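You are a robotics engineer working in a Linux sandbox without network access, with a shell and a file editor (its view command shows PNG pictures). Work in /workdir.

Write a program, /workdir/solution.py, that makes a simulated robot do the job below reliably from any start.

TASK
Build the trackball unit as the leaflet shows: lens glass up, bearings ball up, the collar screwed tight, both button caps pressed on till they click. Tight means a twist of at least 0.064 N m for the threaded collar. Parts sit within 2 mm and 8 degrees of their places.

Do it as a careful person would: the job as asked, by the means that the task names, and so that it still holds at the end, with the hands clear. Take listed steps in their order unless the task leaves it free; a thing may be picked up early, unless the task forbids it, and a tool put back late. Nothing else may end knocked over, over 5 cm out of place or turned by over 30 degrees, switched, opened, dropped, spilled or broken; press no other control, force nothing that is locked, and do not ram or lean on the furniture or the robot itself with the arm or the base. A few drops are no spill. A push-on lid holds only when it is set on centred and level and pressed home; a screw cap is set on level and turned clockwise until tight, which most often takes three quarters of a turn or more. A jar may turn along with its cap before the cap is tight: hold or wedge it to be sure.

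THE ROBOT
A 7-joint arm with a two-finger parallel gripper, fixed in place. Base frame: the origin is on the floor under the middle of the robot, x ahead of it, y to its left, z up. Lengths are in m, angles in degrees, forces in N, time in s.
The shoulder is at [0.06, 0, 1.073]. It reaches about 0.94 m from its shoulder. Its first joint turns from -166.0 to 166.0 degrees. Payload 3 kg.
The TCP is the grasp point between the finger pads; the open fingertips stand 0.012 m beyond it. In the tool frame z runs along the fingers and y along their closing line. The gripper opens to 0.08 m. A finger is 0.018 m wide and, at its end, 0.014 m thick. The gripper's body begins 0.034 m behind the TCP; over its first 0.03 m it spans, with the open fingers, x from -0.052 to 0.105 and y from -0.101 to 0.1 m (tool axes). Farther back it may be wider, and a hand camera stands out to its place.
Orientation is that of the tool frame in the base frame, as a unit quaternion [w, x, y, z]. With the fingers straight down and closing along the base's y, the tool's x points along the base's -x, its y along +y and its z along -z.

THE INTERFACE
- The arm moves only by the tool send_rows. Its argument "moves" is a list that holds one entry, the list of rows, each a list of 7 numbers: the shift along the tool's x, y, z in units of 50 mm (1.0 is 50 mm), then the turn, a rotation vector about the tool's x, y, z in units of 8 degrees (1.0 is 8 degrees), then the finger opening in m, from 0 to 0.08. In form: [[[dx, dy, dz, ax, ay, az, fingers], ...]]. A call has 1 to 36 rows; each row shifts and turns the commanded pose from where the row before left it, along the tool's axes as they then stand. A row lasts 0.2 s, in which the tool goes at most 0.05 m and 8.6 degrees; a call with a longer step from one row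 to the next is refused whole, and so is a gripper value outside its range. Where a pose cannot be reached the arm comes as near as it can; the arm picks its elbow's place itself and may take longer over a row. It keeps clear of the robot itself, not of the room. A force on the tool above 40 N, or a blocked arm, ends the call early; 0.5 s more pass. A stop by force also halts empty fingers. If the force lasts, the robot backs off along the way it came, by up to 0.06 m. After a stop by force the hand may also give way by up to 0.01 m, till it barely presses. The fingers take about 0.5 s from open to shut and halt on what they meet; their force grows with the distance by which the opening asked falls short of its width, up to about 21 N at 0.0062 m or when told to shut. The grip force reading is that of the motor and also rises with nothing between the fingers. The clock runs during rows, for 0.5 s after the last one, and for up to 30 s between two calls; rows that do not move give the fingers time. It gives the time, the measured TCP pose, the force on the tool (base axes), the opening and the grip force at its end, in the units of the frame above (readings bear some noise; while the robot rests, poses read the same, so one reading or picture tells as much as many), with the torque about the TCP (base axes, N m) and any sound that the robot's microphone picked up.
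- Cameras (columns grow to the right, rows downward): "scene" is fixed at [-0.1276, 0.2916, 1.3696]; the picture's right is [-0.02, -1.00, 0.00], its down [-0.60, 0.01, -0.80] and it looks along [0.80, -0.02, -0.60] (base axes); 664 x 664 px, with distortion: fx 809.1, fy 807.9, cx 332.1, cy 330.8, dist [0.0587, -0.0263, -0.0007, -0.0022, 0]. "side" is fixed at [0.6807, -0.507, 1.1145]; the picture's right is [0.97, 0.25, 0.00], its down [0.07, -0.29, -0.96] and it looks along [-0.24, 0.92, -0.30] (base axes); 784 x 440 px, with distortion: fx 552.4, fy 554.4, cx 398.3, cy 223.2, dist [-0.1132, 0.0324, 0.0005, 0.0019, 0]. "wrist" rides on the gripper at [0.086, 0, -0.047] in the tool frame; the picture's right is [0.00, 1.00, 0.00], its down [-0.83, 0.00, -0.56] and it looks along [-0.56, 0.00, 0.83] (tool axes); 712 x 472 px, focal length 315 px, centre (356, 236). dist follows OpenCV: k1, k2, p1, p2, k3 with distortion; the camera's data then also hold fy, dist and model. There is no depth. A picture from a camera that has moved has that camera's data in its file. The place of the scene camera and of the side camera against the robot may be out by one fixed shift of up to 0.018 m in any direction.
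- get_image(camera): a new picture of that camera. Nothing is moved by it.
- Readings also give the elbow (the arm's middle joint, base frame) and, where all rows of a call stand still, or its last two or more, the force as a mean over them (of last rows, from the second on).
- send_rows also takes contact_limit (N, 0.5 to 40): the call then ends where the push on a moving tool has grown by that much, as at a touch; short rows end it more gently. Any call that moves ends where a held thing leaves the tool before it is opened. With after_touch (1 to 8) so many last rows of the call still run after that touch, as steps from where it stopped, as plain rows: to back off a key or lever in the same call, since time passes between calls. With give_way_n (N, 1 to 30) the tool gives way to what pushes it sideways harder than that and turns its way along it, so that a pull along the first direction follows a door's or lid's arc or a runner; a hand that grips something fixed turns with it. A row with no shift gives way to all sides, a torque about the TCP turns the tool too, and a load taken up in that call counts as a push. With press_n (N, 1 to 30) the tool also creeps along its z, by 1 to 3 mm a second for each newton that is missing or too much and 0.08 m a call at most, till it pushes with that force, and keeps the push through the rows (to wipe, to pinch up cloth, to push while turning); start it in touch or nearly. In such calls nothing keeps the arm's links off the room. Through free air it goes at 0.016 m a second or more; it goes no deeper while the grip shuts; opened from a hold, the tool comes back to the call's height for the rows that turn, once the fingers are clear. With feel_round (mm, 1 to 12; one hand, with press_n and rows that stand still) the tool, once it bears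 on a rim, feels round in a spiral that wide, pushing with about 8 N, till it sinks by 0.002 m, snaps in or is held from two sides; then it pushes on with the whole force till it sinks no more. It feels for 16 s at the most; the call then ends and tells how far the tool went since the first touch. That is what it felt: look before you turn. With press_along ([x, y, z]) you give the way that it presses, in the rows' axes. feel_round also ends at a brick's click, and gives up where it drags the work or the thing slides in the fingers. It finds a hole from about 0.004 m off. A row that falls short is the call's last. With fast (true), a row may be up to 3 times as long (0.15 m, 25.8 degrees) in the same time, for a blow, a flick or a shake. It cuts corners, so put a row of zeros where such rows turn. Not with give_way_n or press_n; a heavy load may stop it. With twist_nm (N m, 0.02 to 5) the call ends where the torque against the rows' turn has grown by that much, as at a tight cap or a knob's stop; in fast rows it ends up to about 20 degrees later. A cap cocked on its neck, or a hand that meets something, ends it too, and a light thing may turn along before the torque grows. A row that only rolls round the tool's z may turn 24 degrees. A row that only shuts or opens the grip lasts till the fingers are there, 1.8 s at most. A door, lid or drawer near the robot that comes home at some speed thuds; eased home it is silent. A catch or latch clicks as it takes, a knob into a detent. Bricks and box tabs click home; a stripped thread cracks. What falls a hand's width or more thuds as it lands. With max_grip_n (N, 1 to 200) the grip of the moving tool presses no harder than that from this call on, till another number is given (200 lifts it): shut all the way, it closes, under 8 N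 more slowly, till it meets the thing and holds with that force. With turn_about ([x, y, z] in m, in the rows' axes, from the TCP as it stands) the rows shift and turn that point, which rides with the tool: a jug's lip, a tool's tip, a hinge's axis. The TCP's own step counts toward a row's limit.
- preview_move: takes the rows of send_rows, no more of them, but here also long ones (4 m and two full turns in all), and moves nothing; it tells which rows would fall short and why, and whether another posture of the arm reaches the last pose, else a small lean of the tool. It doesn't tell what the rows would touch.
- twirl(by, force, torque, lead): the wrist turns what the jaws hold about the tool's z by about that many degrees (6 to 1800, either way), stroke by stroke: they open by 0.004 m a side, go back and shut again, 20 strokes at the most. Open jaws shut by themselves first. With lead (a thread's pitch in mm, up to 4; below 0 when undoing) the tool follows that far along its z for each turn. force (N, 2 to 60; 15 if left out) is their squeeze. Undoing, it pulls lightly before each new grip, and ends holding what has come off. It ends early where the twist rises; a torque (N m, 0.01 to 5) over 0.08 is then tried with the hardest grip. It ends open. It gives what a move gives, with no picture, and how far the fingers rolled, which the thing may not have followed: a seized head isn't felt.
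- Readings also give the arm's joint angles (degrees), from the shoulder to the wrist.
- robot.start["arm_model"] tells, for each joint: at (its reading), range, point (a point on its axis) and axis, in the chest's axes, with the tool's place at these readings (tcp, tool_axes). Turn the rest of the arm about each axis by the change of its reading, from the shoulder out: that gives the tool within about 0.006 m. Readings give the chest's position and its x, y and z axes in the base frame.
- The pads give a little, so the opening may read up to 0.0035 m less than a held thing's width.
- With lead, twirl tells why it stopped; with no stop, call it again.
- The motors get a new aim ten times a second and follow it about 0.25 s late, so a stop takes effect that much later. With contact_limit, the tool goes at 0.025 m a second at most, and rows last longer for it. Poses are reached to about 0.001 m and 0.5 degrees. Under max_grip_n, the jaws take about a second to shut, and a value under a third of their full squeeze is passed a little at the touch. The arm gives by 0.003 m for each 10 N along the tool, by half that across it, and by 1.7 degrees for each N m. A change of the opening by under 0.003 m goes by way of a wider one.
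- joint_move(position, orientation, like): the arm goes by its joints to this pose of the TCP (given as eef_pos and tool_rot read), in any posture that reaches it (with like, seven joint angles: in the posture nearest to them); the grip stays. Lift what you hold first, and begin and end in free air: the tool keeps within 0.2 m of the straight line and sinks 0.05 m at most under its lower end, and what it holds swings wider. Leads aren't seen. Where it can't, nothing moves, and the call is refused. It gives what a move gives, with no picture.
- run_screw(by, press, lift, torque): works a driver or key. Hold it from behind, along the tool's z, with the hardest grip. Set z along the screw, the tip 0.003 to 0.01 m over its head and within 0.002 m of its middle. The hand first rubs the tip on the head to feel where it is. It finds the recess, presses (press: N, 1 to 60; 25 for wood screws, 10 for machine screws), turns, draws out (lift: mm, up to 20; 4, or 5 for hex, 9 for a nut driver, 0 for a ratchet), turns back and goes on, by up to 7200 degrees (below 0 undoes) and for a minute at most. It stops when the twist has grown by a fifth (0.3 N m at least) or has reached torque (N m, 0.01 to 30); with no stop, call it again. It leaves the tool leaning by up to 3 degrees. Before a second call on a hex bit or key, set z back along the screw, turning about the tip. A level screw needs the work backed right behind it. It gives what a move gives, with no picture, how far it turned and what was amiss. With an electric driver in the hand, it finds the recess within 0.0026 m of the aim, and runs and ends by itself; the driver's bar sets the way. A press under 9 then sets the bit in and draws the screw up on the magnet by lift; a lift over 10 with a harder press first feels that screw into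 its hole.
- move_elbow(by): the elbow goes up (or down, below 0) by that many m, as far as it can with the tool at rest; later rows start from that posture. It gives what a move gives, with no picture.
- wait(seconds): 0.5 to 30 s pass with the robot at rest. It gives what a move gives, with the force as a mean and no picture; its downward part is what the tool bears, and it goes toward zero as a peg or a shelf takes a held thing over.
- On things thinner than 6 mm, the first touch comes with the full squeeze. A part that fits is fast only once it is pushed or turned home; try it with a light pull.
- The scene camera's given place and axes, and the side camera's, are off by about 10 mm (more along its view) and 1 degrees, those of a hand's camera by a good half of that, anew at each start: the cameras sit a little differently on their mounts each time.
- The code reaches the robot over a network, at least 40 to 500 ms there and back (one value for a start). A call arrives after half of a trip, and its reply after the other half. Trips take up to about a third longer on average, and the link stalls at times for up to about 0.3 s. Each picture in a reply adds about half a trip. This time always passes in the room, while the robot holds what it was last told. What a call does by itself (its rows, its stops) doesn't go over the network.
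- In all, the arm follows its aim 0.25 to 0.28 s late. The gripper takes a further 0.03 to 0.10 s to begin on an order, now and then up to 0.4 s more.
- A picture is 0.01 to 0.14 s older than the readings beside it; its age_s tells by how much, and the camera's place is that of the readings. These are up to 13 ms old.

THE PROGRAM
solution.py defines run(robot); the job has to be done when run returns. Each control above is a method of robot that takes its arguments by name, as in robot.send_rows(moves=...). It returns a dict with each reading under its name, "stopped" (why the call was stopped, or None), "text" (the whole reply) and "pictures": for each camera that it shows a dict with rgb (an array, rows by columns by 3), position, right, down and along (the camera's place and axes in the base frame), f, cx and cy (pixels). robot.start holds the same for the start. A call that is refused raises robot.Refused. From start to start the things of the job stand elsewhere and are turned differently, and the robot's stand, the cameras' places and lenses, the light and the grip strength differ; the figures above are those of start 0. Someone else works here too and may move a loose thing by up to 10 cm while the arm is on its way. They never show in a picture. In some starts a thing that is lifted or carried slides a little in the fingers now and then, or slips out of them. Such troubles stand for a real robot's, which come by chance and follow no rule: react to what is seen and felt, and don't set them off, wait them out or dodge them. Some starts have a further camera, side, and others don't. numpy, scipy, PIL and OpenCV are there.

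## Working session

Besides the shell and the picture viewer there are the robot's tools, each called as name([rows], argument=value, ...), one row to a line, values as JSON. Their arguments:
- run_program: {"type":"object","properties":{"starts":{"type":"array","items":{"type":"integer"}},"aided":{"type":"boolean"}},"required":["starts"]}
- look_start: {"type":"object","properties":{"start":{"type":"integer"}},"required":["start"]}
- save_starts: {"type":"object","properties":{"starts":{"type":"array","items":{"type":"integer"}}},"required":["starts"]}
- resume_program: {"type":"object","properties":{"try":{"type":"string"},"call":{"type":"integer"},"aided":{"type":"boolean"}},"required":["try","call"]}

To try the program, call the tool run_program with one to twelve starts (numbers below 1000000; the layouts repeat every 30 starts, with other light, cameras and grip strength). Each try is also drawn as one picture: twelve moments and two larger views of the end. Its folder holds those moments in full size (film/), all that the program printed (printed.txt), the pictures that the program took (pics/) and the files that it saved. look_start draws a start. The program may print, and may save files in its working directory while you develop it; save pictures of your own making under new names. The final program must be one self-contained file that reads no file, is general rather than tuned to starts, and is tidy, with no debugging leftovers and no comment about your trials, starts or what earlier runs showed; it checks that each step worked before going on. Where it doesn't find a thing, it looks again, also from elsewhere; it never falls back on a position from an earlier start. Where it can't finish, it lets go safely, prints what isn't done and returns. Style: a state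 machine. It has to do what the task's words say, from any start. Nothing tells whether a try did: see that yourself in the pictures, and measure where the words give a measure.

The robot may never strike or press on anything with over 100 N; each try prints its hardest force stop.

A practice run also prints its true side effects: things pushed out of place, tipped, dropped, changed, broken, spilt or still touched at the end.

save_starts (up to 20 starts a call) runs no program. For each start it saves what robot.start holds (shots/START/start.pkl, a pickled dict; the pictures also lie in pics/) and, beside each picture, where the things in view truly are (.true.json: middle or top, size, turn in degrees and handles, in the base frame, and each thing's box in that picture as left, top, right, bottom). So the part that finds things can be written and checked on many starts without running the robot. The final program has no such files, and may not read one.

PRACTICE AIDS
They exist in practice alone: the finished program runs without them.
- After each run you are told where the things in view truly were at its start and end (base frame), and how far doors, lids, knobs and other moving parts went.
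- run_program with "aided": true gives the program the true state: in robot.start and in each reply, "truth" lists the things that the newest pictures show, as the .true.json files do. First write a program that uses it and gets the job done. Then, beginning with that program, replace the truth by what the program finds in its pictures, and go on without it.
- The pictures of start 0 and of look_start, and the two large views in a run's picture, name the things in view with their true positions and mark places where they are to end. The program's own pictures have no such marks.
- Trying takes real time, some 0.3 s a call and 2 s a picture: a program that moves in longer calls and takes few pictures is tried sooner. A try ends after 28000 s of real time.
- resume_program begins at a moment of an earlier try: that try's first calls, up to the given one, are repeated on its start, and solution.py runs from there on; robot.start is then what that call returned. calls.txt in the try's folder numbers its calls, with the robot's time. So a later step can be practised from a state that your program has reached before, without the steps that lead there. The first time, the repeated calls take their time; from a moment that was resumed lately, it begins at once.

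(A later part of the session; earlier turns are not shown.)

```bash
cd /workdir; cat src/00_head.py src/05_shapes.py src/10_arm.py
```

```text
"""Builds the trackball unit that the leaflet shows.

Lengths are in millimetres and angles in degrees; only class Arm and class View talk in metres.
"""
import itertools
from contextlib import suppress
from copy import copy
from dataclasses import dataclass, field, replace
from functools import cached_property, partial

import cv2
import numpy as np
from scipy import ndimage
from scipy.optimize import least_squares
from scipy.spatial import ConvexHull, KDTree
from scipy.spatial.transform import Rotation

UP = np.array([0.0, 0.0, 1.0])
SHOULDER = np.array([60.0, 0.0, 1073.0])
UPPER_ARM, FOREARM = 326.5, 392.5
NOMINAL_TABLE = 740.0


class Trouble(Exception):
    """A step did not work; the state machine looks again and decides what to do."""


# ---------------------------------------------------------------- geometry

def rot_z(angle):
    c, s = np.cos(np.radians(angle)), np.sin(np.radians(angle))
    return np.array([[c, -s, 0], [s, c, 0], [0, 0, 1]])


def rot_y(angle):
    c, s = np.cos(np.radians(angle)), np.sin(np.radians(angle))
    return np.array([[c, 0, s], [0, 1, 0], [-s, 0, c]])


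def polar(radius, angle, z=0.0):
    return rot_z(angle) @ [radius, 0, z]


def bearing_of(vector):
    return np.degrees(np.arctan2(vector[1], vector[0]))


def azimuth(point):
    return bearing_of(point - SHOULDER)


def around_robot(radius, angle, z):
    return SHOULDER * [1, 1, 0] + polar(radius, angle, z)


def wrap(angle, low=-180.0, period=360.0):
    return (angle - low) % period + low


def flat(vector):
    """Horizontal length."""
    return np.hypot(vector[..., 0], vector[..., 1])


@dataclass(frozen=True)
class Pose:
    """A tool pose: fingers down, turned by yaw, the camera's side lifted by pitch."""
    p: np.ndarray
    yaw: float
    pitch: float = 0.0

    @property
    def R(self):
        return rot_z(self.yaw) @ np.diag([-1.0, 1.0, -1.0]) @ rot_y(self.pitch)

    def shifted(self, by):
        return replace(self, p=self.p + by)

    def at_height(self, z):
        return replace(self, p=np.array([self.p[0], self.p[1], z]))

    def turned(self, angle, pivot):
        return Pose(pivot + rot_z(angle) @ (self.p - pivot), self.yaw + angle, self.pitch)

    def unwound(self):
        """The same pose with its yaw in the range that the last joint covers."""
        ahead = azimuth(self.p)
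        return replace(self, yaw=ahead + wrap(self.yaw - ahead, -135))

    def towards(self, other, share):
        return Pose(self.p + share * (other.p - self.p), self.yaw + share * (other.yaw - self.yaw),
                    self.pitch + share * (other.pitch - self.pitch))

    def steps_to(self, other, shift, turn):
        count = max(np.linalg.norm(other.p - self.p) / shift,
                    np.hypot(other.yaw - self.yaw, other.pitch - self.pitch) / turn, 1)
        count = int(np.ceil(count - 1e-6))
        return [self.towards(other, (i + 1) / count) for i in range(count)]

    def spare_reach(self):
        """How much farther the arm could stretch; negative where the pose is out of reach or may flip the wrist."""
        along = self.R[:, 2]
        flange = self.p - 207 * along - SHOULDER
        outward = flange - along * (flange @ along)
        wrist = flange - 88 * outward / np.linalg.norm(outward)
        span = np.linalg.norm(wrist)
        elbow_up = np.arccos(min(1, (FOREARM ** 2 + span ** 2 - UPPER_ARM ** 2) / (2 * FOREARM * span)))
        forearm_dip = np.degrees(np.arctan2(-wrist[2], flat(wrist)) + elbow_up) + 12
        bend = np.degrees(np.arctan2(-along[2], along @ polar(1, bearing_of(wrist)))) - forearm_dip
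        if not -108 <= self.yaw - azimuth(self.p) <= 198 or abs(self.pitch) > 13 and bend < 4:
            return -100.0
        return UPPER_ARM + FOREARM - span
# ---------------------------------------------------------------- shapes

def circle(radius, z, at=(0, 0), count=36):
    angles = np.arange(count) * 2 * np.pi / count
    return np.c_[at[0] + radius * np.cos(angles), at[1] + radius * np.sin(angles), np.full(count, z)]


def lathe(*profile, at=(0, 0)):
    """Points of a body of revolution with these (radius, z) rings."""
    return np.vstack([circle(radius, z, at) for radius, z in profile])


def sphere(radius, z):
    return lathe(*[(radius * np.cos(a), z + radius * np.sin(a)) for a in np.radians(np.arange(-85, 90, 10))])


def slab(half_x, half_y, corner, *profile):
    """Points of a rounded rectangle with these (inset, z) rings."""
    rings = []
    for inset, z in profile:
        arc = circle(corner - inset, z)
        rings.append(arc + np.sign(arc.round(6)) * [half_x - corner, half_y - corner, 0])
    return np.vstack(rings)


def box(x, y, z):
    return np.array(list(itertools.product(x, y, z)), float)


def finger_bodies(opening):
    """Convex pieces of the two fingers in the tool frame."""
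    inner = opening / 2
    tip = box((-9, 9), (inner - 1, inner + 14.5), (12, -8))
    shank = np.vstack([box((-9, 9), (inner + 3, inner + 16), (10,)),
                       box((-10.5, 10.5), (inner + 9, inner + 27), (-40,))])
    return [piece * [1, side, 1] for piece in (tip, shank) for side in (1, -1)]


# Edge contrasts: weights on red, green and blue by which the inside exceeds the outside.
BRIGHT = np.array([0.3, 0.6, 0.1])
DARK = -BRIGHT
WARM = np.array([1.0, 0.0, -1.0])
AMBER = np.array([0.4, 0.0, -1.0])
RED = np.array([0.3, -0.9, -0.1])
COLD = np.array([-0.7, -0.3, 0.0])


@dataclass(eq=False)
class Kind:
    """A sort of thing, with its origin in the middle of its underside."""
    name: str
    bodies: list            # convex pieces that it is made of
    outline: list           # (convex piece, contrast) pairs whose edges show: the body, then marks on top
    colour: object = None   # test on (level, redness, blueness)
    count: int = 1
    knob: tuple = None      # height and radius of a mirror ball on it, which shows no steady edge

    @cached_property
    def points(self):
        return np.vstack(self.bodies)

    @cached_property
    def skin(self):
        """Points all over its convex hull."""
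        corners = self.points[ConvexHull(self.points).simplices].transpose(1, 0, 2)
        points = np.vstack([a + share * (b - a) for share in np.arange(0, 1, 0.04)
                            for a, b in itertools.permutations(corners, 2)])
        return points[np.unique(np.round(points), axis=0, return_index=True)[1]]

    @cached_property
    def height(self):
        return self.points[:, 2].max()

    @cached_property
    def half(self):
        return self.points[:, :2].max(0)

    @cached_property
    def prisms(self):
        """Its pieces as upright prisms with round corners: (middle, half size, corner radius)."""
        prisms = []
        for body in self.bodies:
            middle, half = (body.max(0) + body.min(0)) / 2, np.ptp(body, axis=0) / 2
            corner = (half[:2].sum() - abs(body - middle)[:, :2].sum(1).max()) / (2 - np.sqrt(2))
            prisms.append((middle, half, min(corner, *half[:2])))
        return prisms


def simple_kind(name, body, contrast, colour, marks=(), count=1):
    return Kind(name, [body], [(body, contrast), *marks], colour, count)


def ivory(level, red, blue):
    """Warm white, judged against the light that falls round it."""
    around = cv2.resize(ndimage.median_filter(level[6::12, 6::12], 13), level.shape[::-1])
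    return (level > 1.15 * np.clip(around, 0.65, 1)) & (abs(blue + 0.06) < 0.045) & (abs(red - 0.04) < 0.04)


PINS = [polar(17.5, angle) for angle in (30, 150)]
POCKETS = [polar(13, angle) for angle in (90, 210, 330)]
SWITCHES = [polar(47, angle) for angle in (0, 180)]
PLATE_TOP, BOSS_TOP, PIN_TOP, TRAY_FLOOR, BOARD_STAND = 16.0, 24.0, 35.0, 4.0, 13.0

PLATE = slab(64, 38, 16, (6, 0), (0, 3.2), (0, 14), (1.5, PLATE_TOP))
HOUSINGS = [box((-3.83, 3.83), (-9.83, 9.83), (PLATE_TOP, 22.2)) + at for at in SWITCHES]
PLUNGERS = [box((-1.47, 1.47), (-6.97, -3.03), (22.5, 23.0)) + at for at in SWITCHES]
BOSS = lathe((23, PLATE_TOP), (23, BOSS_TOP))
FOOT = Kind("foot", [PLATE, *HOUSINGS, BOSS, *[lathe((2, BOSS_TOP), (2, PIN_TOP), at=at) for at in PINS]],
            [(PLATE, DARK), *[(body, DARK) for body in HOUSINGS], *[(body, BRIGHT) for body in PLUNGERS]])
TRAY = Kind("tray", [slab(90, 75, 7, (0, 0), (0, 13))], [(slab(90, 75, 7, (1.5, 12.5)), BRIGHT)])
STAND = Kind("board stand", [lathe((16, 0), (16, BOARD_STAND - TRAY_FLOOR))], [])
LEAFLET_LEAN = np.tan(np.radians(30))
LEAFLET_FACE = np.array([[x, y, z] for x in (-210, 210) for y, z in ((2, 3.5), (150, 260))], float)
LEAFLET = Kind("leaflet", [np.vstack([LEAFLET_FACE, box((-210, 210), (-1, 196), (0,))])], [(LEAFLET_FACE, BRIGHT)])

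BOARD = simple_kind("board", lathe((22, 0), (22, 1.6)), COLD,
                    lambda level, red, blue: (blue > 0.3) & (red < -0.1),
                    [(circle(3.3, 1.6, at), WARM) for at in PINS])
CARRIER = simple_kind("carrier", lathe((22, 0), (22, 14)), WARM,
                      lambda level, red, blue: (abs(blue + 0.2) < 0.1) & (abs(red - 0.09) < 0.08) & (level > 0.4),
                      [(circle(6.11, 14), DARK), *[(circle(5.11, 14, at), DARK) for at in POCKETS],
                       *[(circle(2.18, 14, at), DARK) for at in PINS]])
LENS = simple_kind("lens", lathe((5.7, 0), (5.9, 1), (5.9, 13)), DARK,
                   lambda level, red, blue: (red > -0.55) & ((level < 0.36) | (red < -0.15) & (blue < 0.25)),
                   [(circle(4.27, 13), BRIGHT)])
BEARING = Kind("bearing", [np.vstack([lathe((5, 0), (5, 11.5)), sphere(3, 13)])],
               [(lathe((4.65, 0), (4.97, 0.4), (4.97, 10.6), (3.35, 12.05)), AMBER), (circle(2.86, 12.1), -WARM)],
               lambda level, red, blue: (blue < -0.27) & (abs(red - 0.18) < 0.17), count=3, knob=(13, 3.5))
BALL = Kind("ball", [sphere(17, 17)], [(sphere(16.7, 17), RED)], lambda level, red, blue: (red > 0.6) & (blue > -0.25))
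COLLAR = simple_kind("collar", lathe((27, 0), (27.1, 30), (26.3, 36), (23.9, 44), (19.4, 52)), COLD,
                     lambda level, red, blue: (red < -0.45) & (blue < 0.27))
CAP_BODY = slab(9.85, 19.8, 4.1, (0, 0), (0, 10.5), (0.4, 11.4), (1.3, 11.85))
ORANGE_CAP = simple_kind("orange cap", CAP_BODY, AMBER, lambda level, red, blue: (red > 0.4) & (blue < -0.3))
WHITE_CAP = simple_kind("white cap", CAP_BODY, 4 * WARM + 0.3 * BRIGHT, ivory, [(slab(9.85, 19.8, 4.1, (0.3, 11.2)), BRIGHT)])
PARTS = (BOARD, COLLAR, BALL, CARRIER, ORANGE_CAP, WHITE_CAP, BEARING, LENS)
CAPS, SMALL, KEYED = (ORANGE_CAP, WHITE_CAP), (LENS, BEARING), (BOARD, CARRIER, ORANGE_CAP, WHITE_CAP)


@dataclass(eq=False)
class Thing:
    kind: Kind
    p: np.ndarray
    R: np.ndarray = field(default_factory=lambda: np.eye(3))
    score: float = 0.0
    sunk: float = -np.inf   # level below which it is out of sight

    @property
    def yaw(self):
        return bearing_of(self.R[:, 0])

    @property
    def tilt(self):
        return np.degrees(np.arccos(np.clip(self.R[2, 2], -1, 1)))

    @property
    def middle(self):
        return self.at(UP * self.kind.height / 2)

    @property
    def bottom(self):
        return self.at(self.kind.points)[:, 2].min()

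    @property
    def top(self):
        return self.at(self.kind.points)[:, 2].max()

    @property
    def bodies(self):
        return [self.at(body) for body in self.kind.bodies]

    def at(self, local):
        return local @ self.R.T + self.p

    def local(self, points):
        return (points - self.p) @ self.R

    def within(self, origin, axes):
        """This thing as seen from a frame."""
        return replace(self, p=(self.p - origin) @ axes, R=axes.T @ self.R)

    def carried(self, origin, axes):
        """The reverse of within."""
        return replace(self, p=origin + axes @ self.p, R=axes @ self.R)

    def moved(self, shift=0.0, turn=np.eye(3)):
        """Shifted, and turned about its middle."""
        return replace(self, p=self.middle + shift + turn @ (self.p - self.middle), R=turn @ self.R)


def resting(kind, xy, floor, R):
    """A thing with its middle over xy that rests on this level."""
    thing = Thing(kind, np.zeros(3), R)
    return thing.moved(np.array([*(xy[:2] - thing.middle[:2]), floor - thing.bottom]))


def settled(thing, floor):
    """How a thing comes to rest when it is let go just over a level."""
    leaning = polar(1, bearing_of(thing.R[:, 2]) + 90)
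    turn = Rotation.from_rotvec(leaning * (90 * round(thing.tilt / 90) - thing.tilt), degrees=True)
    return resting(thing.kind, thing.middle, floor, turn.as_matrix() @ thing.R)


# ---------------------------------------------------------------- the arm

LIGHT_TOUCH = 1.4   # N


def tool_place(reply):
    return 1000 * np.array(reply["eef_pos"])


def tool_axes(reply):
    w, x, y, z = reply["tool_rot"]
    return Rotation.from_quat([x, y, z, w]).as_matrix()


class Arm:
    """Sends rows and keeps track of the pose that the arm was last told to take."""

    def __init__(self, robot):
        self.robot = robot
        self.reply = robot.start
        self.opening = 80.0
        self.squeeze = 200
        self.clicked = False
        self.aim = self.measured()
        self.aim_axes = self.axes

    @property
    def p(self):
        return tool_place(self.reply)

    @property
    def axes(self):
        return tool_axes(self.reply)

    @property
    def width(self):
        return 1000 * self.reply["grip_width"]

    @property
    def force(self):
        return np.array(self.reply.get("mean force", self.reply["wrist_force"]))

    @property
    def twist(self):
        """The torque against a clockwise turn, in N m."""
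        return self.reply["wrist_torque"][2]

    @property
    def twisted(self):
        """Whether the elbow or the wrist has drifted to where the arm loses reach."""
        angles = self.reply["joint angles"]
        return abs(angles[2]) > 48 or abs(angles[4]) > 105

    def measured(self):
        axes = self.axes
        yaw = bearing_of(axes[:, 1]) - 90
        return Pose(self.p, yaw, np.degrees(np.arctan2(axes[2, 0], -axes[2, 2]))).unwound()

    def send(self, rows, **options):
        """Runs the rows; returns why they were stopped, or None."""
        for first in range(0, len(rows), 36):
            batch = [[float(value) for value in row] for row in rows[first:first + 36]]
            self.reply = self.robot.send_rows(moves=[batch], max_grip_n=self.squeeze, **options)
            self.clicked |= any(word in str(self.reply.get("heard")) for word in ("snap", "click"))
            if self.reply["stopped"]:
                return self.reply["stopped"]
            if "out of reach" in self.reply["text"]:
                return "a pose is out of reach"
        return None

    def move(self, *poses, shift=40, turn=8, rest=0, **options):
        """Goes through the poses in straight lines; returns why it was stopped, or None."""
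        rows = []
        for goal in poses:
            for pose in self.aim.steps_to(goal, shift, turn):
                step = self.aim_axes.T @ (pose.p - self.aim.p) / 50
                twist = Rotation.from_matrix(self.aim_axes.T @ pose.R).as_rotvec(degrees=True) / 8
                rows.append([*step, *twist, self.opening / 1000])
                self.aim, self.aim_axes = pose, pose.R
        stopped = self.send(rows + [[0] * 6 + [self.opening / 1000]] * rest, **options)
        if stopped:
            self.aim_here()
        return stopped

    def glide(self, *poses, **options):
        """A move that should meet nothing."""
        stopped = self.move(*poses, **options)
        if stopped:
            raise Trouble(stopped)

    def roll(self, angle, pace, **options):
        """Turns about the tool's own axis, clockwise as seen from above; returns why it was stopped, or None."""
        count = int(np.ceil(abs(angle) / pace))
        stopped = self.send([[0, 0, 0, 0, 0, angle / count / 8, self.opening / 1000]] * count, **options) if count else None
        self.aim_here()
        return stopped

    def untwist(self, pose):
        """Goes to a pose by the joints, with the elbow up and the wrist straight."""
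        x, y, z, w = Rotation.from_matrix(pose.R).as_quat().tolist()
        self.reply = self.robot.joint_move(position=(pose.p / 1000).tolist(), orientation=[w, x, y, z],
                                           like=[float(azimuth(pose.p)), 5, 0, 130, 0, 45, 0])
        self.aim_here()

    def aim_here(self):
        self.aim, self.aim_axes = self.measured(), self.axes

    def settle(self, goal, within):
        """Comes down onto a pose, and again with the miss allowed for, until it is hit closely or something is felt."""
        self.glide(goal.shifted(4 * UP), rest=2)
        miss = 0.3 * (self.p - self.aim.p) * [1, 1, 0]
        for _ in range(5):
            self.glide(goal.shifted(2.5 * UP - miss), goal.shifted(-miss), rest=2)
            if flat(self.p - goal.p) < within or self.force[2] > LIGHT_TOUCH:
                return
            miss += 0.7 * (self.p - goal.p)

    def lower(self, z, limit):
        """Goes straight down to z, or until it touches something; returns whether it touched."""
        return bool(self.move(self.aim.shifted(UP * (z - self.p[2])), shift=2.5, contact_limit=limit))

    def rise_to(self, z):
        self.glide(self.aim.shifted(UP * max(0, z - self.p[2])), shift=8, rest=2)

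    def grip(self, opening, squeeze=None):
        self.opening = float(np.clip(opening, 0, 80))
        self.squeeze = squeeze or self.squeeze
        self.send([[0] * 6 + [self.opening / 1000]])
```

```bash
cd /workdir; cat src/20_view.py src/25_fit.py
```

```text
# ---------------------------------------------------------------- the hand camera

CAMERA_PLACE = np.array([85.8, 0.0, -47.2])
CAMERA_AXES = rot_y(-34.234) @ rot_z(90)
MOUNT_SPREAD = np.array([6, 6, 8, 0.7, 0.7, 0.7])


@dataclass
class Optics:
    """What all pictures of the hand camera share."""
    mount: np.ndarray = field(default_factory=lambda: np.zeros(6))  # error of its seat: shift, turn
    table_colour: np.ndarray = field(default_factory=lambda: np.full(3, 128.0))


class View:
    """A picture of the hand camera, with the readings of the resting arm."""

    def __init__(self, picture, reply, optics):
        self.rgb = np.ascontiguousarray(picture["rgb"])
        self.focal = picture["f"]
        self.centre = np.array([picture["cx"], picture["cy"]])
        self.given_place = 1000 * np.asarray(picture["position"], float)
        self.given_axes = Rotation.from_matrix(
            np.array([picture["right"], picture["down"], picture["along"]]).T).as_matrix()
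        self.tcp, self.tool_axes = tool_place(reply), tool_axes(reply)
        self.opening = 1000 * reply["grip_width"]
        self.optics = optics
        self.masks = {}

    def in_tool_frame(self):
        """The same picture, for things that ride with the tool."""
        view = copy(self)
        view.given_place = (self.given_place - self.tcp) @ self.tool_axes
        view.given_axes = self.tool_axes.T @ self.given_axes
        view.tcp, view.tool_axes = np.zeros(3), np.eye(3)
        return view

    @cached_property
    def tone(self):
        """The picture with the table's colour scaled to 1."""
        return (self.rgb / self.optics.table_colour).astype(np.float32)

    @cached_property
    def linear(self):
        return self.tone ** 2.2

    @cached_property
    def colours(self):
        """Brightness, and how much redder and bluer than the table each pixel is."""
        red, green, blue = cv2.split(cv2.GaussianBlur(self.tone, (0, 0), 0.7) + 0.02)
        return green, np.log(red / green), np.log(blue / green)

    def mask_of(self, kind):
        if kind not in self.masks:
            self.masks[kind] = kind.colour(*self.colours)
        return self.masks[kind]

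    def camera(self, mount=None):
        mount = self.optics.mount if mount is None else mount
        turn = cv2.Rodrigues(np.radians(mount[3:]))[0]
        return self.given_place + self.given_axes @ mount[:3], self.given_axes @ turn

    def project(self, points, mount=None):
        place, axes = self.camera(mount)
        local = (points - place) @ axes
        return local[..., :2] / np.maximum(local[..., 2:], 1.0) * self.focal + self.centre

    def rays(self, pixels, mount=None):
        place, axes = self.camera(mount)
        local = (np.asarray(pixels, float) - self.centre) / self.focal
        rays = np.concatenate([local, np.ones_like(local[..., :1])], -1) @ axes.T
        return place, rays / np.linalg.norm(rays, axis=-1, keepdims=True)

    def on_level(self, pixels, z):
        place, rays = self.rays(pixels)
        return place + rays * ((z - place[2]) / np.minimum(rays[..., 2:], -0.02))

    def cover(self, bodies, grow=0):
        """Mask of the pixels that these convex bodies cover."""
        mask = np.zeros(self.rgb.shape[:2], np.uint8)
        place, axes = self.camera()
        for points in bodies:
            points = points[(points - place) @ axes[:, 2] > 5]
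            if len(points) > 2:
                hull = cv2.convexHull(np.clip(self.project(points), -4000, 4000).astype(np.float32))
                cv2.fillConvexPoly(mask, np.round(hull * 8).astype(np.int32), 1, shift=3)
        if grow:
            mask = cv2.dilate(mask, np.ones((2 * grow + 1, 2 * grow + 1), np.uint8))
        return mask > 0

    def open_pixels(self, bodies=()):
        """Mask of the pixels that neither the fingers nor these bodies (a list, or a function of the view) hide."""
        fingers = [part @ self.tool_axes.T + self.tcp for part in finger_bodies(self.opening)]
        mask = ~self.cover([*fingers, *(bodies(self) if callable(bodies) else bodies)], grow=2)
        mask[:2] = mask[-2:] = mask[:, :2] = mask[:, -2:] = False
        return mask


def sample(image, pixels, smooth=cv2.INTER_LINEAR):
    """The image at these pixel positions; zero outside it."""
    grid = pixels.reshape(len(pixels), -1, 2).astype(np.float32)
    values = cv2.remap(image.astype(np.float32, copy=False), grid[..., 0], grid[..., 1], smooth)
    return values.reshape(pixels.shape[:-1] + image.shape[2:])


def matched_features(views):
    """Pixel pairs that show the same spot: (first view, second view, pixels, pixels)."""
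    sift = cv2.SIFT_create(1500, contrastThreshold=0.02, enable_precise_upscale=True)
    found = []
    for view in views:
        grey = cv2.cvtColor(view.rgb, cv2.COLOR_RGB2GRAY)
        points, codes = sift.detectAndCompute(grey, None)
        found.append((np.array([point.pt for point in points]), codes))
    pairs = []
    for i, j in itertools.combinations(range(len(views)), 2):
        if min(len(found[i][0]), len(found[j][0])) < 2:
            continue
        best = [(a.queryIdx, a.trainIdx) for a, b in cv2.BFMatcher().knnMatch(found[i][1], found[j][1], k=2)
                if a.distance < 0.75 * b.distance]
        if best:
            first, second = np.array(best).T
            pairs.append((views[i], views[j], found[i][0][first], found[j][0][second]))
    return pairs


def triangulate(pairs, mount):
    """The points where the paired rays meet, their miss in pixels, and which of them can be real."""
    points, misses, real = [], [], []
    for first, second, pixels_a, pixels_b in pairs:
        (from_a, a), (from_b, b) = first.rays(pixels_a, mount), second.rays(pixels_b, mount)
        normal = np.cross(a, b)
        square = np.maximum((normal ** 2).sum(1), 1e-9)
        along_a = (np.cross(from_b - from_a, b) * normal).sum(1) / square
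        along_b = (np.cross(from_b - from_a, a) * normal).sum(1) / square
        points.append((from_a + a * along_a[:, None] + from_b + b * along_b[:, None]) / 2)
        gap = normal @ (from_b - from_a) / np.sqrt(square)
        misses.append(gap * first.focal / np.hypot(along_a, along_b))
        real.append((square > 0.01) & (np.minimum(along_a, along_b) > 140) & (np.maximum(along_a, along_b) < 900))
    return np.vstack(points), np.concatenate(misses), np.concatenate(real)


def calibrate_on_features(views, mount):
    """Sets mount so that the views agree; returns the spots of the scene that they agree on."""
    pairs = matched_features(views)
    if not pairs:
        return np.zeros((0, 3))
    for tolerance in (25, 8, 3, 1.5):
        _, miss, real = triangulate(pairs, mount)
        used = real & (abs(miss) < tolerance)

        def residuals(trial):
            return np.r_[triangulate(pairs, trial)[1][used], 0.4 * trial / MOUNT_SPREAD]

        mount[:] = least_squares(residuals, mount, loss="cauchy", f_scale=tolerance / 4).x
    points, miss, real = triangulate(pairs, mount)
    return points[real & (abs(miss) < 1)]


# ---------------------------------------------------------------- fitting outlines to edges

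def silhouette(view, body, spacing):
    """Points along the outline of a convex body, with their outward normals in the picture."""
    pixels = view.project(body)
    first = cv2.convexHull(pixels.astype(np.float32), returnPoints=False).ravel()
    second = np.roll(first, -1)
    sides = pixels[second] - pixels[first]
    lengths = np.maximum(np.linalg.norm(sides, axis=1), 1e-9)
    ends = np.cumsum(lengths)
    count = int(np.clip(ends[-1] / spacing, 12, 160))
    marks = (np.arange(count) + 0.5) * ends[-1] / count
    side = np.searchsorted(ends, marks)
    back = ((ends[side] - marks) / lengths[side])[:, None]
    normals = np.c_[sides[:, 1], -sides[:, 0]] / lengths[:, None]
    normals *= np.sign((normals * (pixels[first] - pixels[first].mean(0))).sum(1))[:, None]
    return body[first[side]] * back + body[second[side]] * (1 - back), normals[side]


def nearest_edges(view, pixels, normals, contrast, reach):
    """How far along each normal the edge lies, and how clear it is (0 to 1)."""
    steps = np.arange(-reach - 1, reach + 1.01, 0.25)
    line = pixels[:, None] + steps[:, None] * normals[:, None]
    beside = 0.7 * normals[:, None, ::-1] * [1, -1]
    profile = sum(sample(view.linear, line + k * beside, cv2.INTER_CUBIC) for k in (-1, 0, 1)) / 3
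    slope = -4 * ndimage.gaussian_filter1d((profile * contrast[:, None]).sum(2), 2.5, axis=1, order=1)
    clarity = slope / (ndimage.gaussian_filter1d(profile.mean(2), 4, axis=1) + 0.03)
    peaks = (slope >= np.roll(slope, 1, 1)) & (slope >= np.roll(slope, -1, 1))
    peaks[:, :3] = peaks[:, -3:] = False
    merit = peaks * np.sqrt(np.maximum(clarity, 0) * np.maximum(slope, 0)) * np.exp(-0.8 * (steps / reach) ** 2)
    rows, best = np.arange(len(pixels)), np.clip(merit.argmax(1), 1, len(steps) - 2)
    before, peak, after = (slope[rows, best + k] for k in (-1, 0, 1))
    offsets = steps[best] + np.clip((before - after) / np.minimum(before - 2 * peak + after, -1e-9) / 8, -0.25, 0.25)
    return offsets, (merit[rows, best] > 0) * np.clip(clarity[rows, best] / 0.08 - 0.25, 0, 1)


def edge_evidence(view, thing, visible, reach):
    """Visible outline points of a thing: (points, normals, offsets of the edges, their clarity)."""
    eye = view.camera()[0]
    top_shows = (eye - thing.middle) @ thing.R[:, 2] > 10
    found = [(*silhouette(view, thing.at(body), 2.5), contrast)
             for body, contrast in thing.kind.outline[:None if top_shows else 1]]
    points, normals = (np.vstack([entry[k] for entry in found]) for k in (0, 1))
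    contrast = np.vstack([np.tile(entry[2], (len(entry[0]), 1)) for entry in found])
    pixels = view.project(points)
    shown = (sample(visible, pixels) > 0.99) & (points[:, 2] > thing.sunk)
    if thing.kind.knob:
        to_knob = thing.at(UP * thing.kind.knob[0]) - points
        to_eye = (eye - points) / np.linalg.norm(eye - points, axis=1, keepdims=True)
        shown &= ((to_knob * to_eye).sum(1) < 1) | (np.linalg.norm(np.cross(to_knob, to_eye), axis=1) > thing.kind.knob[1])
    if not shown.any():
        return np.zeros((0, 3)), np.zeros((0, 2)), np.zeros(0), np.zeros(0)
    return points[shown], normals[shown], *nearest_edges(view, pixels[shown], normals[shown], contrast[shown], reach)


def freedoms(shifts=(), turns=()):
    """Ways in which a thing may differ from its guess, each as long as it is likely to go."""
    return np.array([[*shift, 0, 0, 0] for shift in shifts] + [[0, 0, 0, *turn] for turn in turns], float)


ON_LEVEL = freedoms([(20, 0, 0), (0, 20, 0)], [(0, 0, 20)])
UPRIGHT = freedoms(20 * np.eye(3), [(0, 0, 20)])
ANYHOW = freedoms(20 * np.eye(3), 20 * np.eye(3))


def displaced(thing, motion):
    return thing.moved(motion[:3], cv2.Rodrigues(np.radians(motion[3:]))[0])


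def edge_equations(view, thing, visible, reach, ways, with_mount=False):
    """Linear equations that pull the outline onto its edges, with robust weights."""
    points, normals, offsets, clarity = edge_evidence(view, thing, visible, reach)
    pixels = view.project(points)
    columns = [view.project(points + 1e-3 * (way[:3] + np.cross(np.radians(way[3:]), points - thing.middle)))
               for way in ways]
    if with_mount:
        columns += [view.project(points, view.optics.mount + 1e-3 * way) for way in np.diag(MOUNT_SPREAD)]
    slopes = np.array([((column - pixels) * normals).sum(1) * 1e3 for column in columns]).T
    return slopes, offsets, clarity


def robust_step(slopes, offsets, clarity, gone, scale):
    """Least-squares step that discounts stray edges; gone is how far the unknowns are from their guess."""
    step = np.zeros(len(gone))
    for width in (3 * scale, scale, scale, scale):
        weights = clarity / (1 + ((offsets - slopes @ step) / width) ** 2)
        step = np.linalg.solve((slopes.T * weights) @ slopes + np.eye(len(gone)), (slopes.T * weights) @ offsets - gone)
    return step


def fit(views, guess, ways=ON_LEVEL, reaches=(5, 3, 2, 2), hidden_by=()):
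    """Moves a thing until its outline lies on the edges; its score is the share that then does."""
    if not views:
        return replace(guess, score=0.0)
    masks = [view.open_pixels(hidden_by) for view in views]
    thing, gone = guess, np.zeros(len(ways))
    for reach in reaches:
        equations = [edge_equations(view, thing, mask, reach, ways) for view, mask in zip(views, masks)]
        gone = gone + robust_step(*map(np.concatenate, zip(*equations)), gone, max(0.3, reach / 6))
        thing = displaced(guess, gone @ ways)
    evidence = [edge_evidence(view, thing, mask, 2)[2:] for view, mask in zip(views, masks)]
    offsets, clarity = map(np.concatenate, zip(*evidence))
    return replace(thing, score=(clarity * np.exp(-(offsets / 0.9) ** 2)).sum() / max(len(offsets), 12))


def best_fit(views, guesses, **options):
    return max((fit(views, guess, **options) for guess in guesses), key=lambda thing: thing.score)


def calibrate_on_edges(views, things, hidden_by):
    """Refines the camera's seat together with these upright things; returns the things."""
    mount, things, size = views[0].optics.mount, list(things), len(UPRIGHT)
    for reach in (5, 4, 3, 2, 2, 2):
        equations = []
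        for view, (k, thing) in itertools.product(views, enumerate(things)):
            mask = view.open_pixels(hidden_by(view, thing))
            slopes, offsets, clarity = edge_equations(view, thing, mask, reach, UPRIGHT, with_mount=True)
            wide = np.zeros((len(slopes), size * len(things) + 6))
            wide[:, size * k:size * (k + 1)], wide[:, -6:] = slopes[:, :size], slopes[:, size:]
            equations.append((wide, offsets, clarity))
        gone = np.r_[np.zeros(size * len(things)), mount / MOUNT_SPREAD]
        step = robust_step(*map(np.concatenate, zip(*equations)), gone, max(0.3, reach / 6))
        things = [displaced(thing, way @ UPRIGHT) for thing, way in zip(things, step[:-6].reshape(-1, size))]
        mount += step[-6:] * MOUNT_SPREAD
    return things
```

```bash
cd /workdir; cat src/30_find.py
```

```text
# ---------------------------------------------------------------- finding things

def work_heading(picture):
    """The direction in which a fixed camera sees the coloured parts, or None."""
    hue, purity, value = cv2.split(cv2.cvtColor(cv2.GaussianBlur(picture["rgb"], (3, 3), 0), cv2.COLOR_RGB2HSV))
    blue = (hue > 100) & (hue < 125) & (purity > 130) & (value > 45)
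    red = ((hue < 4) | (hue > 172)) & (purity > 150) & (value > 70)
    orange = (hue > 6) & (hue < 16) & (purity > 160) & (value > 100)
    place, headings = 1000 * np.asarray(picture["position"]), []
    for rows, columns in map(np.nonzero, (blue, red, orange)):
        rays = np.c_[columns - picture["cx"], rows - picture["cy"], np.full(len(rows), picture["f"])]
        rays = rays @ np.array([picture["right"], picture["down"], picture["along"]])
        spots = place + rays * (NOMINAL_TABLE - place[2]) / np.minimum(rays[:, 2:], -1) - SHOULDER
        spots = spots[abs(flat(spots) - 720) < 380]
        if len(spots) > 20:
            headings.append(np.median(bearing_of(spots.T)))
    return np.mean(headings) if headings else None


def commonest_colour(views):
    """The colour of the table: the bright grey that fills most of these pictures."""
    pixels = np.vstack([view.rgb[view.open_pixels()][::7] for view in views]).astype(float)
    counts = ndimage.gaussian_filter1d(np.bincount(pixels[:, 1].astype(int), minlength=256) * np.arange(256.0), 5)
    return np.median(pixels[abs(pixels[:, 1] - counts.argmax()) < 10], axis=0)


def find_leaflet(views, spots, table):
    """The leaflet's stand, from printed spots on its leaning face."""
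    spots = spots[(spots[:, 2] > table + 25) & (spots[:, 2] < table + 270) & (flat(spots - SHOULDER) < 1300)]
    if len(spots) < 8:
        return None
    lean, best = LEAFLET_LEAN, np.zeros((0, 3))
    for turn in azimuth(np.median(spots, axis=0)) - 90 + np.arange(-60, 60.0):
        local = spots @ rot_z(turn) - lean * (spots[:, 2:] - table) * [0, 1, 0]
        alike = abs(local[:, None, 1] - local[None, :, 1]) < 3
        if alike.sum(1).max() > len(best):
            yaw, best = turn, local[alike[alike.sum(1).argmax()]]
    if len(best) < 8:
        return None
    leaflet = Thing(LEAFLET, rot_z(yaw) @ [np.median(best[:, 0]), best[:, 1].mean(), table], rot_z(yaw))
    heights = np.arange(10, 150, 5.0)
    inside, outside = (np.vstack([np.c_[np.full_like(heights, side * x), lean * heights, heights] for side in (1, -1)])
                       for x in (208, 212))
    masks = [view.open_pixels() for view in views]

    def side_contrast(guess):
        total = 0
        for view, mask in zip(views, masks):
            a, b = view.project(guess.at(inside)), view.project(guess.at(outside))
            step = sample(view.colours[0], a) - sample(view.colours[0], b)
            total += (np.clip(step, -0.15, 0.15) * (sample(mask, a) * sample(mask, b) > 0.99)).sum()
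        return total

    for shifts in (np.arange(-200, 200, 3), np.arange(-8, 9)):
        leaflet = max((leaflet.moved(shift * leaflet.R[:, 0]) for shift in shifts), key=side_contrast)
        leaflet = fit(views, leaflet, reaches=(5, 3))
    return leaflet


class TopView:
    """The pictures merged into one seen from straight above."""
    CELL = 3.0

    def __init__(self, views, middle, z, hidden_by):
        ticks = np.arange(-540, 540, self.CELL)
        x, y = np.meshgrid(middle[0] + ticks, middle[1] + ticks)
        self.points = np.dstack([x, y, np.full_like(x, z)])
        layers = []
        for view in views:
            pixels = view.project(self.points)
            seen = sample(view.open_pixels(hidden_by), pixels) > 0.99
            layers.append(np.where(seen[..., None], sample(np.dstack(view.colours), pixels), np.inf))
        count = np.isfinite(layers).sum(0)
        median = np.take_along_axis(np.sort(layers, axis=0), count[None] // 2 % len(views), 0)[0]
        self.level, self.red, self.blue = np.where(count > 0, median, 0).transpose(2, 0, 1)

    @cached_property
    def bare_table(self):
        """Mask of the largest stretch that has the table's colour."""
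        alike = (abs(self.level - 1) < 0.3) & (abs(self.red) < 0.07) & (abs(self.blue) < 0.07)
        labels = ndimage.label(ndimage.binary_opening(alike, iterations=3))[0]
        return ndimage.binary_closing(labels == np.bincount(labels.ravel())[1:].argmax() + 1, iterations=3)

    @cached_property
    def table_outline(self):
        return cv2.convexHull(self.points[self.bare_table][:, :2].astype(np.float32))

    def on_table(self, point):
        return cv2.pointPolygonTest(self.table_outline, (float(point[0]), float(point[1])), True) > -30

    def rectangles(self, kind, floor):
        """Likely places of the foot, which is darker than the table, or the tray, which is paler."""
        grey = (abs(self.red) < 0.08) & (abs(self.blue) < 0.1)
        shade = np.log(np.clip(self.level, 0.6, 1.35))
        inside = np.where(grey & (self.level > 0.3), shade - 3 * self.blue if kind is TRAY else -shade, 0)
        outside = np.where(grey & (self.level > 0), inside, 0.25)
        ticks = np.arange(-44, 45) * self.CELL
        grid, found = np.dstack([*np.meshgrid(ticks, ticks), np.zeros((len(ticks),) * 2)]), []
        for yaw in range(0, 180, 3):
            local = (grid @ rot_z(yaw))[..., :2]
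            beyond, sides = abs(local) - kind.half, []
            for axis, side in itertools.product((0, 1), (1, -1)):
                here = (beyond.argmax(2) == axis) & (side * local[..., axis] > 0)
                inner, outer = (here & (abs(beyond.max(2) - offset) < 6) for offset in (-9, 9))
                sides.append(cv2.filter2D(inside.astype(np.float32), -1, inner / inner.sum())
                             - cv2.filter2D(outside.astype(np.float32), -1, outer / outer.sum()))
            response = (np.mean(sides, axis=0) + 0.5 * np.min(sides, axis=0)) * (flat(self.points - SHOULDER) < 950)
            cell = np.unravel_index(response.argmax(), response.shape)
            found.append((response[cell], resting(kind, self.points[cell], floor, rot_z(yaw))))
        return [thing for _, thing in sorted(found, key=lambda entry: -entry[0])[:4]]


def patches(mask):
    """The outer contours of the patches in a mask."""
    mask = cv2.morphologyEx(mask.astype(np.uint8), cv2.MORPH_CLOSE, np.ones((3, 3), np.uint8))
    contours, links = cv2.findContours(mask, cv2.RETR_CCOMP, cv2.CHAIN_APPROX_NONE)
    return [contour[:, 0] for k, contour in enumerate(contours) if links[0, k, 3] < 0 and len(contour) >= 10]


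def lying(heading):
    """The axes of a round part that lies on its side with its top toward this heading."""
    return rot_z(heading) @ rot_y(90)


def hole_pattern_yaw(view, thing):
    """The yaw of the board or the carrier, from its two pin holes."""
    top = 1.6 if thing.kind is BOARD else thing.kind.height
    holes = np.vstack([circle(3.0 if thing.kind is BOARD else 1.0, top, at, 10) for at in PINS])
    yaws = np.arange(0, 360, 2.0)
    pixels = view.project(np.array([thing.p + holes @ rot_z(yaw).T for yaw in yaws]))
    if thing.kind is BOARD:
        return yaws[sample(view.colours[1], pixels).reshape(len(yaws), 2, -1).mean(2).min(1).argmax()]
    pockets = np.vstack([circle(2.5, top, at, 7) for at in POCKETS])
    more = view.project(np.array([thing.p + pockets @ rot_z(yaw).T for yaw in yaws]))
    return yaws[(sample(view.colours[0], pixels).mean(1) + sample(view.colours[0], more).mean(1)).argmin()]


def round_postures(kind, place, floor):
    return [resting(kind, place, floor, axes) for axes in [np.eye(3), *map(lying, range(0, 360, 45))]]


def postures(view, kind, contour, floor):
    """Guesses of how a thing of this kind may rest where this patch shows."""
    centre = cv2.minAreaRect(contour)[0]
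    upright = resting(kind, view.on_level(centre, floor + kind.height / 2), floor, np.eye(3))
    if kind in CAPS:
        level = floor + (11 if kind is WHITE_CAP else 7)
        spots = view.on_level(contour, level)
        long_way = np.linalg.svd(spots - spots.mean(0), full_matrices=False)[2][0]
        return [resting(kind, view.on_level(centre, level), floor, rot_z(bearing_of(long_way) + 90))]
    if kind in KEYED:
        upright = fit([view], upright, reaches=(4,))
        return [resting(kind, upright.p, floor, rot_z(hole_pattern_yaw(view, upright)))]
    if kind in SMALL:
        return round_postures(kind, view.on_level(centre, floor + 6), floor)
    return [upright]


def patch_match(view, thing, visible):
    """How well a thing's outline is filled by its colour and set off by another; None if it is hidden."""
    body = [thing.at(thing.kind.outline[0][0])]
    inside = view.cover(body)
    if not inside.any() or visible[inside].mean() < 0.6 or not sample(visible, view.project(thing.middle[None]))[0]:
        return None
    mask = view.mask_of(thing.kind)
    rim = view.cover(body, grow=5) & ~view.cover(body, grow=2) & visible
    return min(1, mask[inside & visible].mean() / 0.6) * (1 - mask[rim].sum() / max(rim.sum(), 1))


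def sightings(view, kind, floor_under, hidden_by):
    """The things of this kind that one picture seems to show."""
    visible = view.open_pixels(hidden_by)
    for contour in patches(view.mask_of(kind) & visible):
        floor = floor_under(kind, view, contour.mean(0))
        place = view.on_level(contour.mean(0), floor + kind.height / 2)
        expected = view.project(resting(kind, place, floor, np.eye(3)).at(kind.points)).astype(np.float32)
        share = cv2.contourArea(cv2.convexHull(contour)) / max(cv2.contourArea(cv2.convexHull(expected)), 1)
        if 0.3 < share < 2.2 and flat(place - SHOULDER) < 1000:
            thing = best_fit([view], postures(view, kind, contour, floor), reaches=(3, 2), hidden_by=hidden_by)
            thing.score *= patch_match(view, thing, visible) or 0
            if thing.score > 0.2:
                yield thing


def top_vote(view, thing):
    """Positive where a picture shows the glass of a lens or the ball of a bearing at its top, negative at its bottom."""
    toward = view.camera()[0] - thing.middle
    facing = toward @ thing.R[:, 2] / np.linalg.norm(toward)

    def brightness(points):
        return sample(view.colours[0], view.project(thing.at(points)))

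    if thing.kind is LENS:
        glass = np.median(brightness(circle(1.2, 6.5 + 6.5 * np.sign(facing)))) > 0.42
        vote = (1 if glass == (facing > 0) else -1) * max(abs(facing) - 0.25, 0)
    else:
        glitter = brightness(sphere(1.4, 14.2)).std() - brightness(sphere(1.4, -2.2)).std()
        vote = glitter * max(0.5 - abs(facing), 0)
    return vote / (toward @ toward)


def right_way_up(views, thing, hidden_by):
    """A lens or bearing, turned end for end if the pictures show its top at the other end."""
    votes = [top_vote(view, thing) for view in views if patch_match(view, thing, view.open_pixels(hidden_by))]
    if thing.kind is BEARING and abs(thing.tilt - 90) > 60:
        votes = [90 - thing.tilt]   # it cannot stand on its ball
    if sum(votes) >= 0:
        return thing
    return replace(thing, p=thing.at(UP * (13 if thing.kind is LENS else 12)), R=thing.R @ rot_y(180))


def agreement(views, thing, hidden_by):
    """How well the better half of the pictures show a thing; None if none has it in sight."""
    matches = [(view, patch_match(view, thing, view.open_pixels(hidden_by))) for view in views]
    scores = sorted(match * fit([view], thing, reaches=(), hidden_by=hidden_by).score
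                    for view, match in matches if match is not None)
    return np.mean(scores[-max(2, len(scores) // 2):]) * (1 if len(scores) > 1 else 0.75) if scores else None


def same_spot(thing, other):
    return flat(thing.middle - other.middle) < thing.kind.half.min() + 5


def find_parts(views, kind, floor_under, hidden_by, known=()):
    """The things of this kind that the pictures agree on, the surest first; known ones are looked for in place too."""
    seen = sorted((thing for view in views for thing in sightings(view, kind, floor_under, hidden_by)),
                  key=lambda thing: -thing.score)
    clusters = [[thing] for thing in known]
    while seen:
        guesses = [thing for thing in seen if same_spot(thing, seen[0])]
        seen = [thing for thing in seen if thing not in guesses]
        if kind in SMALL:
            guesses = round_postures(kind, np.median([thing.middle for thing in guesses], axis=0), guesses[0].bottom)
        clusters.append(guesses)
    masks, fitted, found = [view.open_pixels(hidden_by) for view in views], [], []
    for guesses in clusters:
        showing = [view for view, mask in zip(views, masks) if patch_match(view, guesses[0], mask) is not None]
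        leaning = abs(wrap(guesses[0].tilt, -45, 90)) > 1 and len(showing) > 1
        thing = best_fit(showing, guesses, ways=ANYHOW if leaning else ON_LEVEL, reaches=(3, 2, 2), hidden_by=hidden_by)
        fitted.append(replace(thing, score=agreement(showing, thing, hidden_by) or 0))
    for thing in sorted(fitted, key=lambda thing: -thing.score):
        if thing.score > 0.33 and not any(same_spot(thing, other) for other in found):
            found.append(right_way_up(views, thing, hidden_by) if kind in SMALL else thing)
    return found


def find_tumbled(views, kind, masked, hiding):
    """A thing of this kind at any height and in any posture, or None; for parts that have fallen.

    It is not looked for on the masked bodies; hiding(view, thing) tells what may stand before it.
    """
    centres = []
    for view in views:
        found = patches(view.mask_of(kind) & view.open_pixels(masked))
        centres.append([cv2.minAreaRect(patch)[0] for patch in sorted(found, key=len)[-4:]])
    pairs = [(views[i], views[j], np.array([a]), np.array([b])) for i, j in itertools.combinations(range(len(views)), 2)
             for a in centres[i] for b in centres[j]]
    if not pairs:
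        return None
    points, misses, _ = triangulate(pairs, None)
    near = np.min([np.linalg.norm(points - view.camera()[0], axis=1) for view in views], axis=0) < 350
    points = points[near & (abs(misses) < 12) & (abs(points[:, 2] - NOMINAL_TABLE - 40) < 42)]
    masks = [view.open_pixels(masked) for view in views]
    leans = [(0, 0), (0, 180), *itertools.product(range(0, 360, 45), (25, 55, 90))]
    spins = {BOARD: range(0, 360, 20), CARRIER: range(0, 360, 20)}.get(kind, range(0, 180, 30) if kind in CAPS else (0,))

    def filled(thing):
        return sum(patch_match(view, thing, mask) or 0 for view, mask in zip(views, masks))

    def placed(point, axes):
        return Thing(kind, point - axes[:, 2] * kind.height / 2, axes)

    best = None
    for point in sorted(points, key=lambda point: -filled(placed(point, np.eye(3))))[:2]:
        hidden_by = partial(hiding, thing=placed(point, np.eye(3)))
        guesses = [placed(point, rot_z(heading) @ rot_y(lean) @ rot_z(spin)) for heading, lean in leans for spin in spins]
        guesses = sorted(guesses, key=lambda guess: -fit(views, guess, UPRIGHT, (6,), hidden_by).score)[:8]
        thing = best_fit(views, guesses, ways=ANYHOW, reaches=(8, 5, 3, 2, 2), hidden_by=hidden_by)
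        thing.score = agreement(views, thing, hidden_by) or 0
        if thing.score > (best.score if best else 0.45):
            best = right_way_up(views, thing, hidden_by) if kind in SMALL else thing
    return best
```

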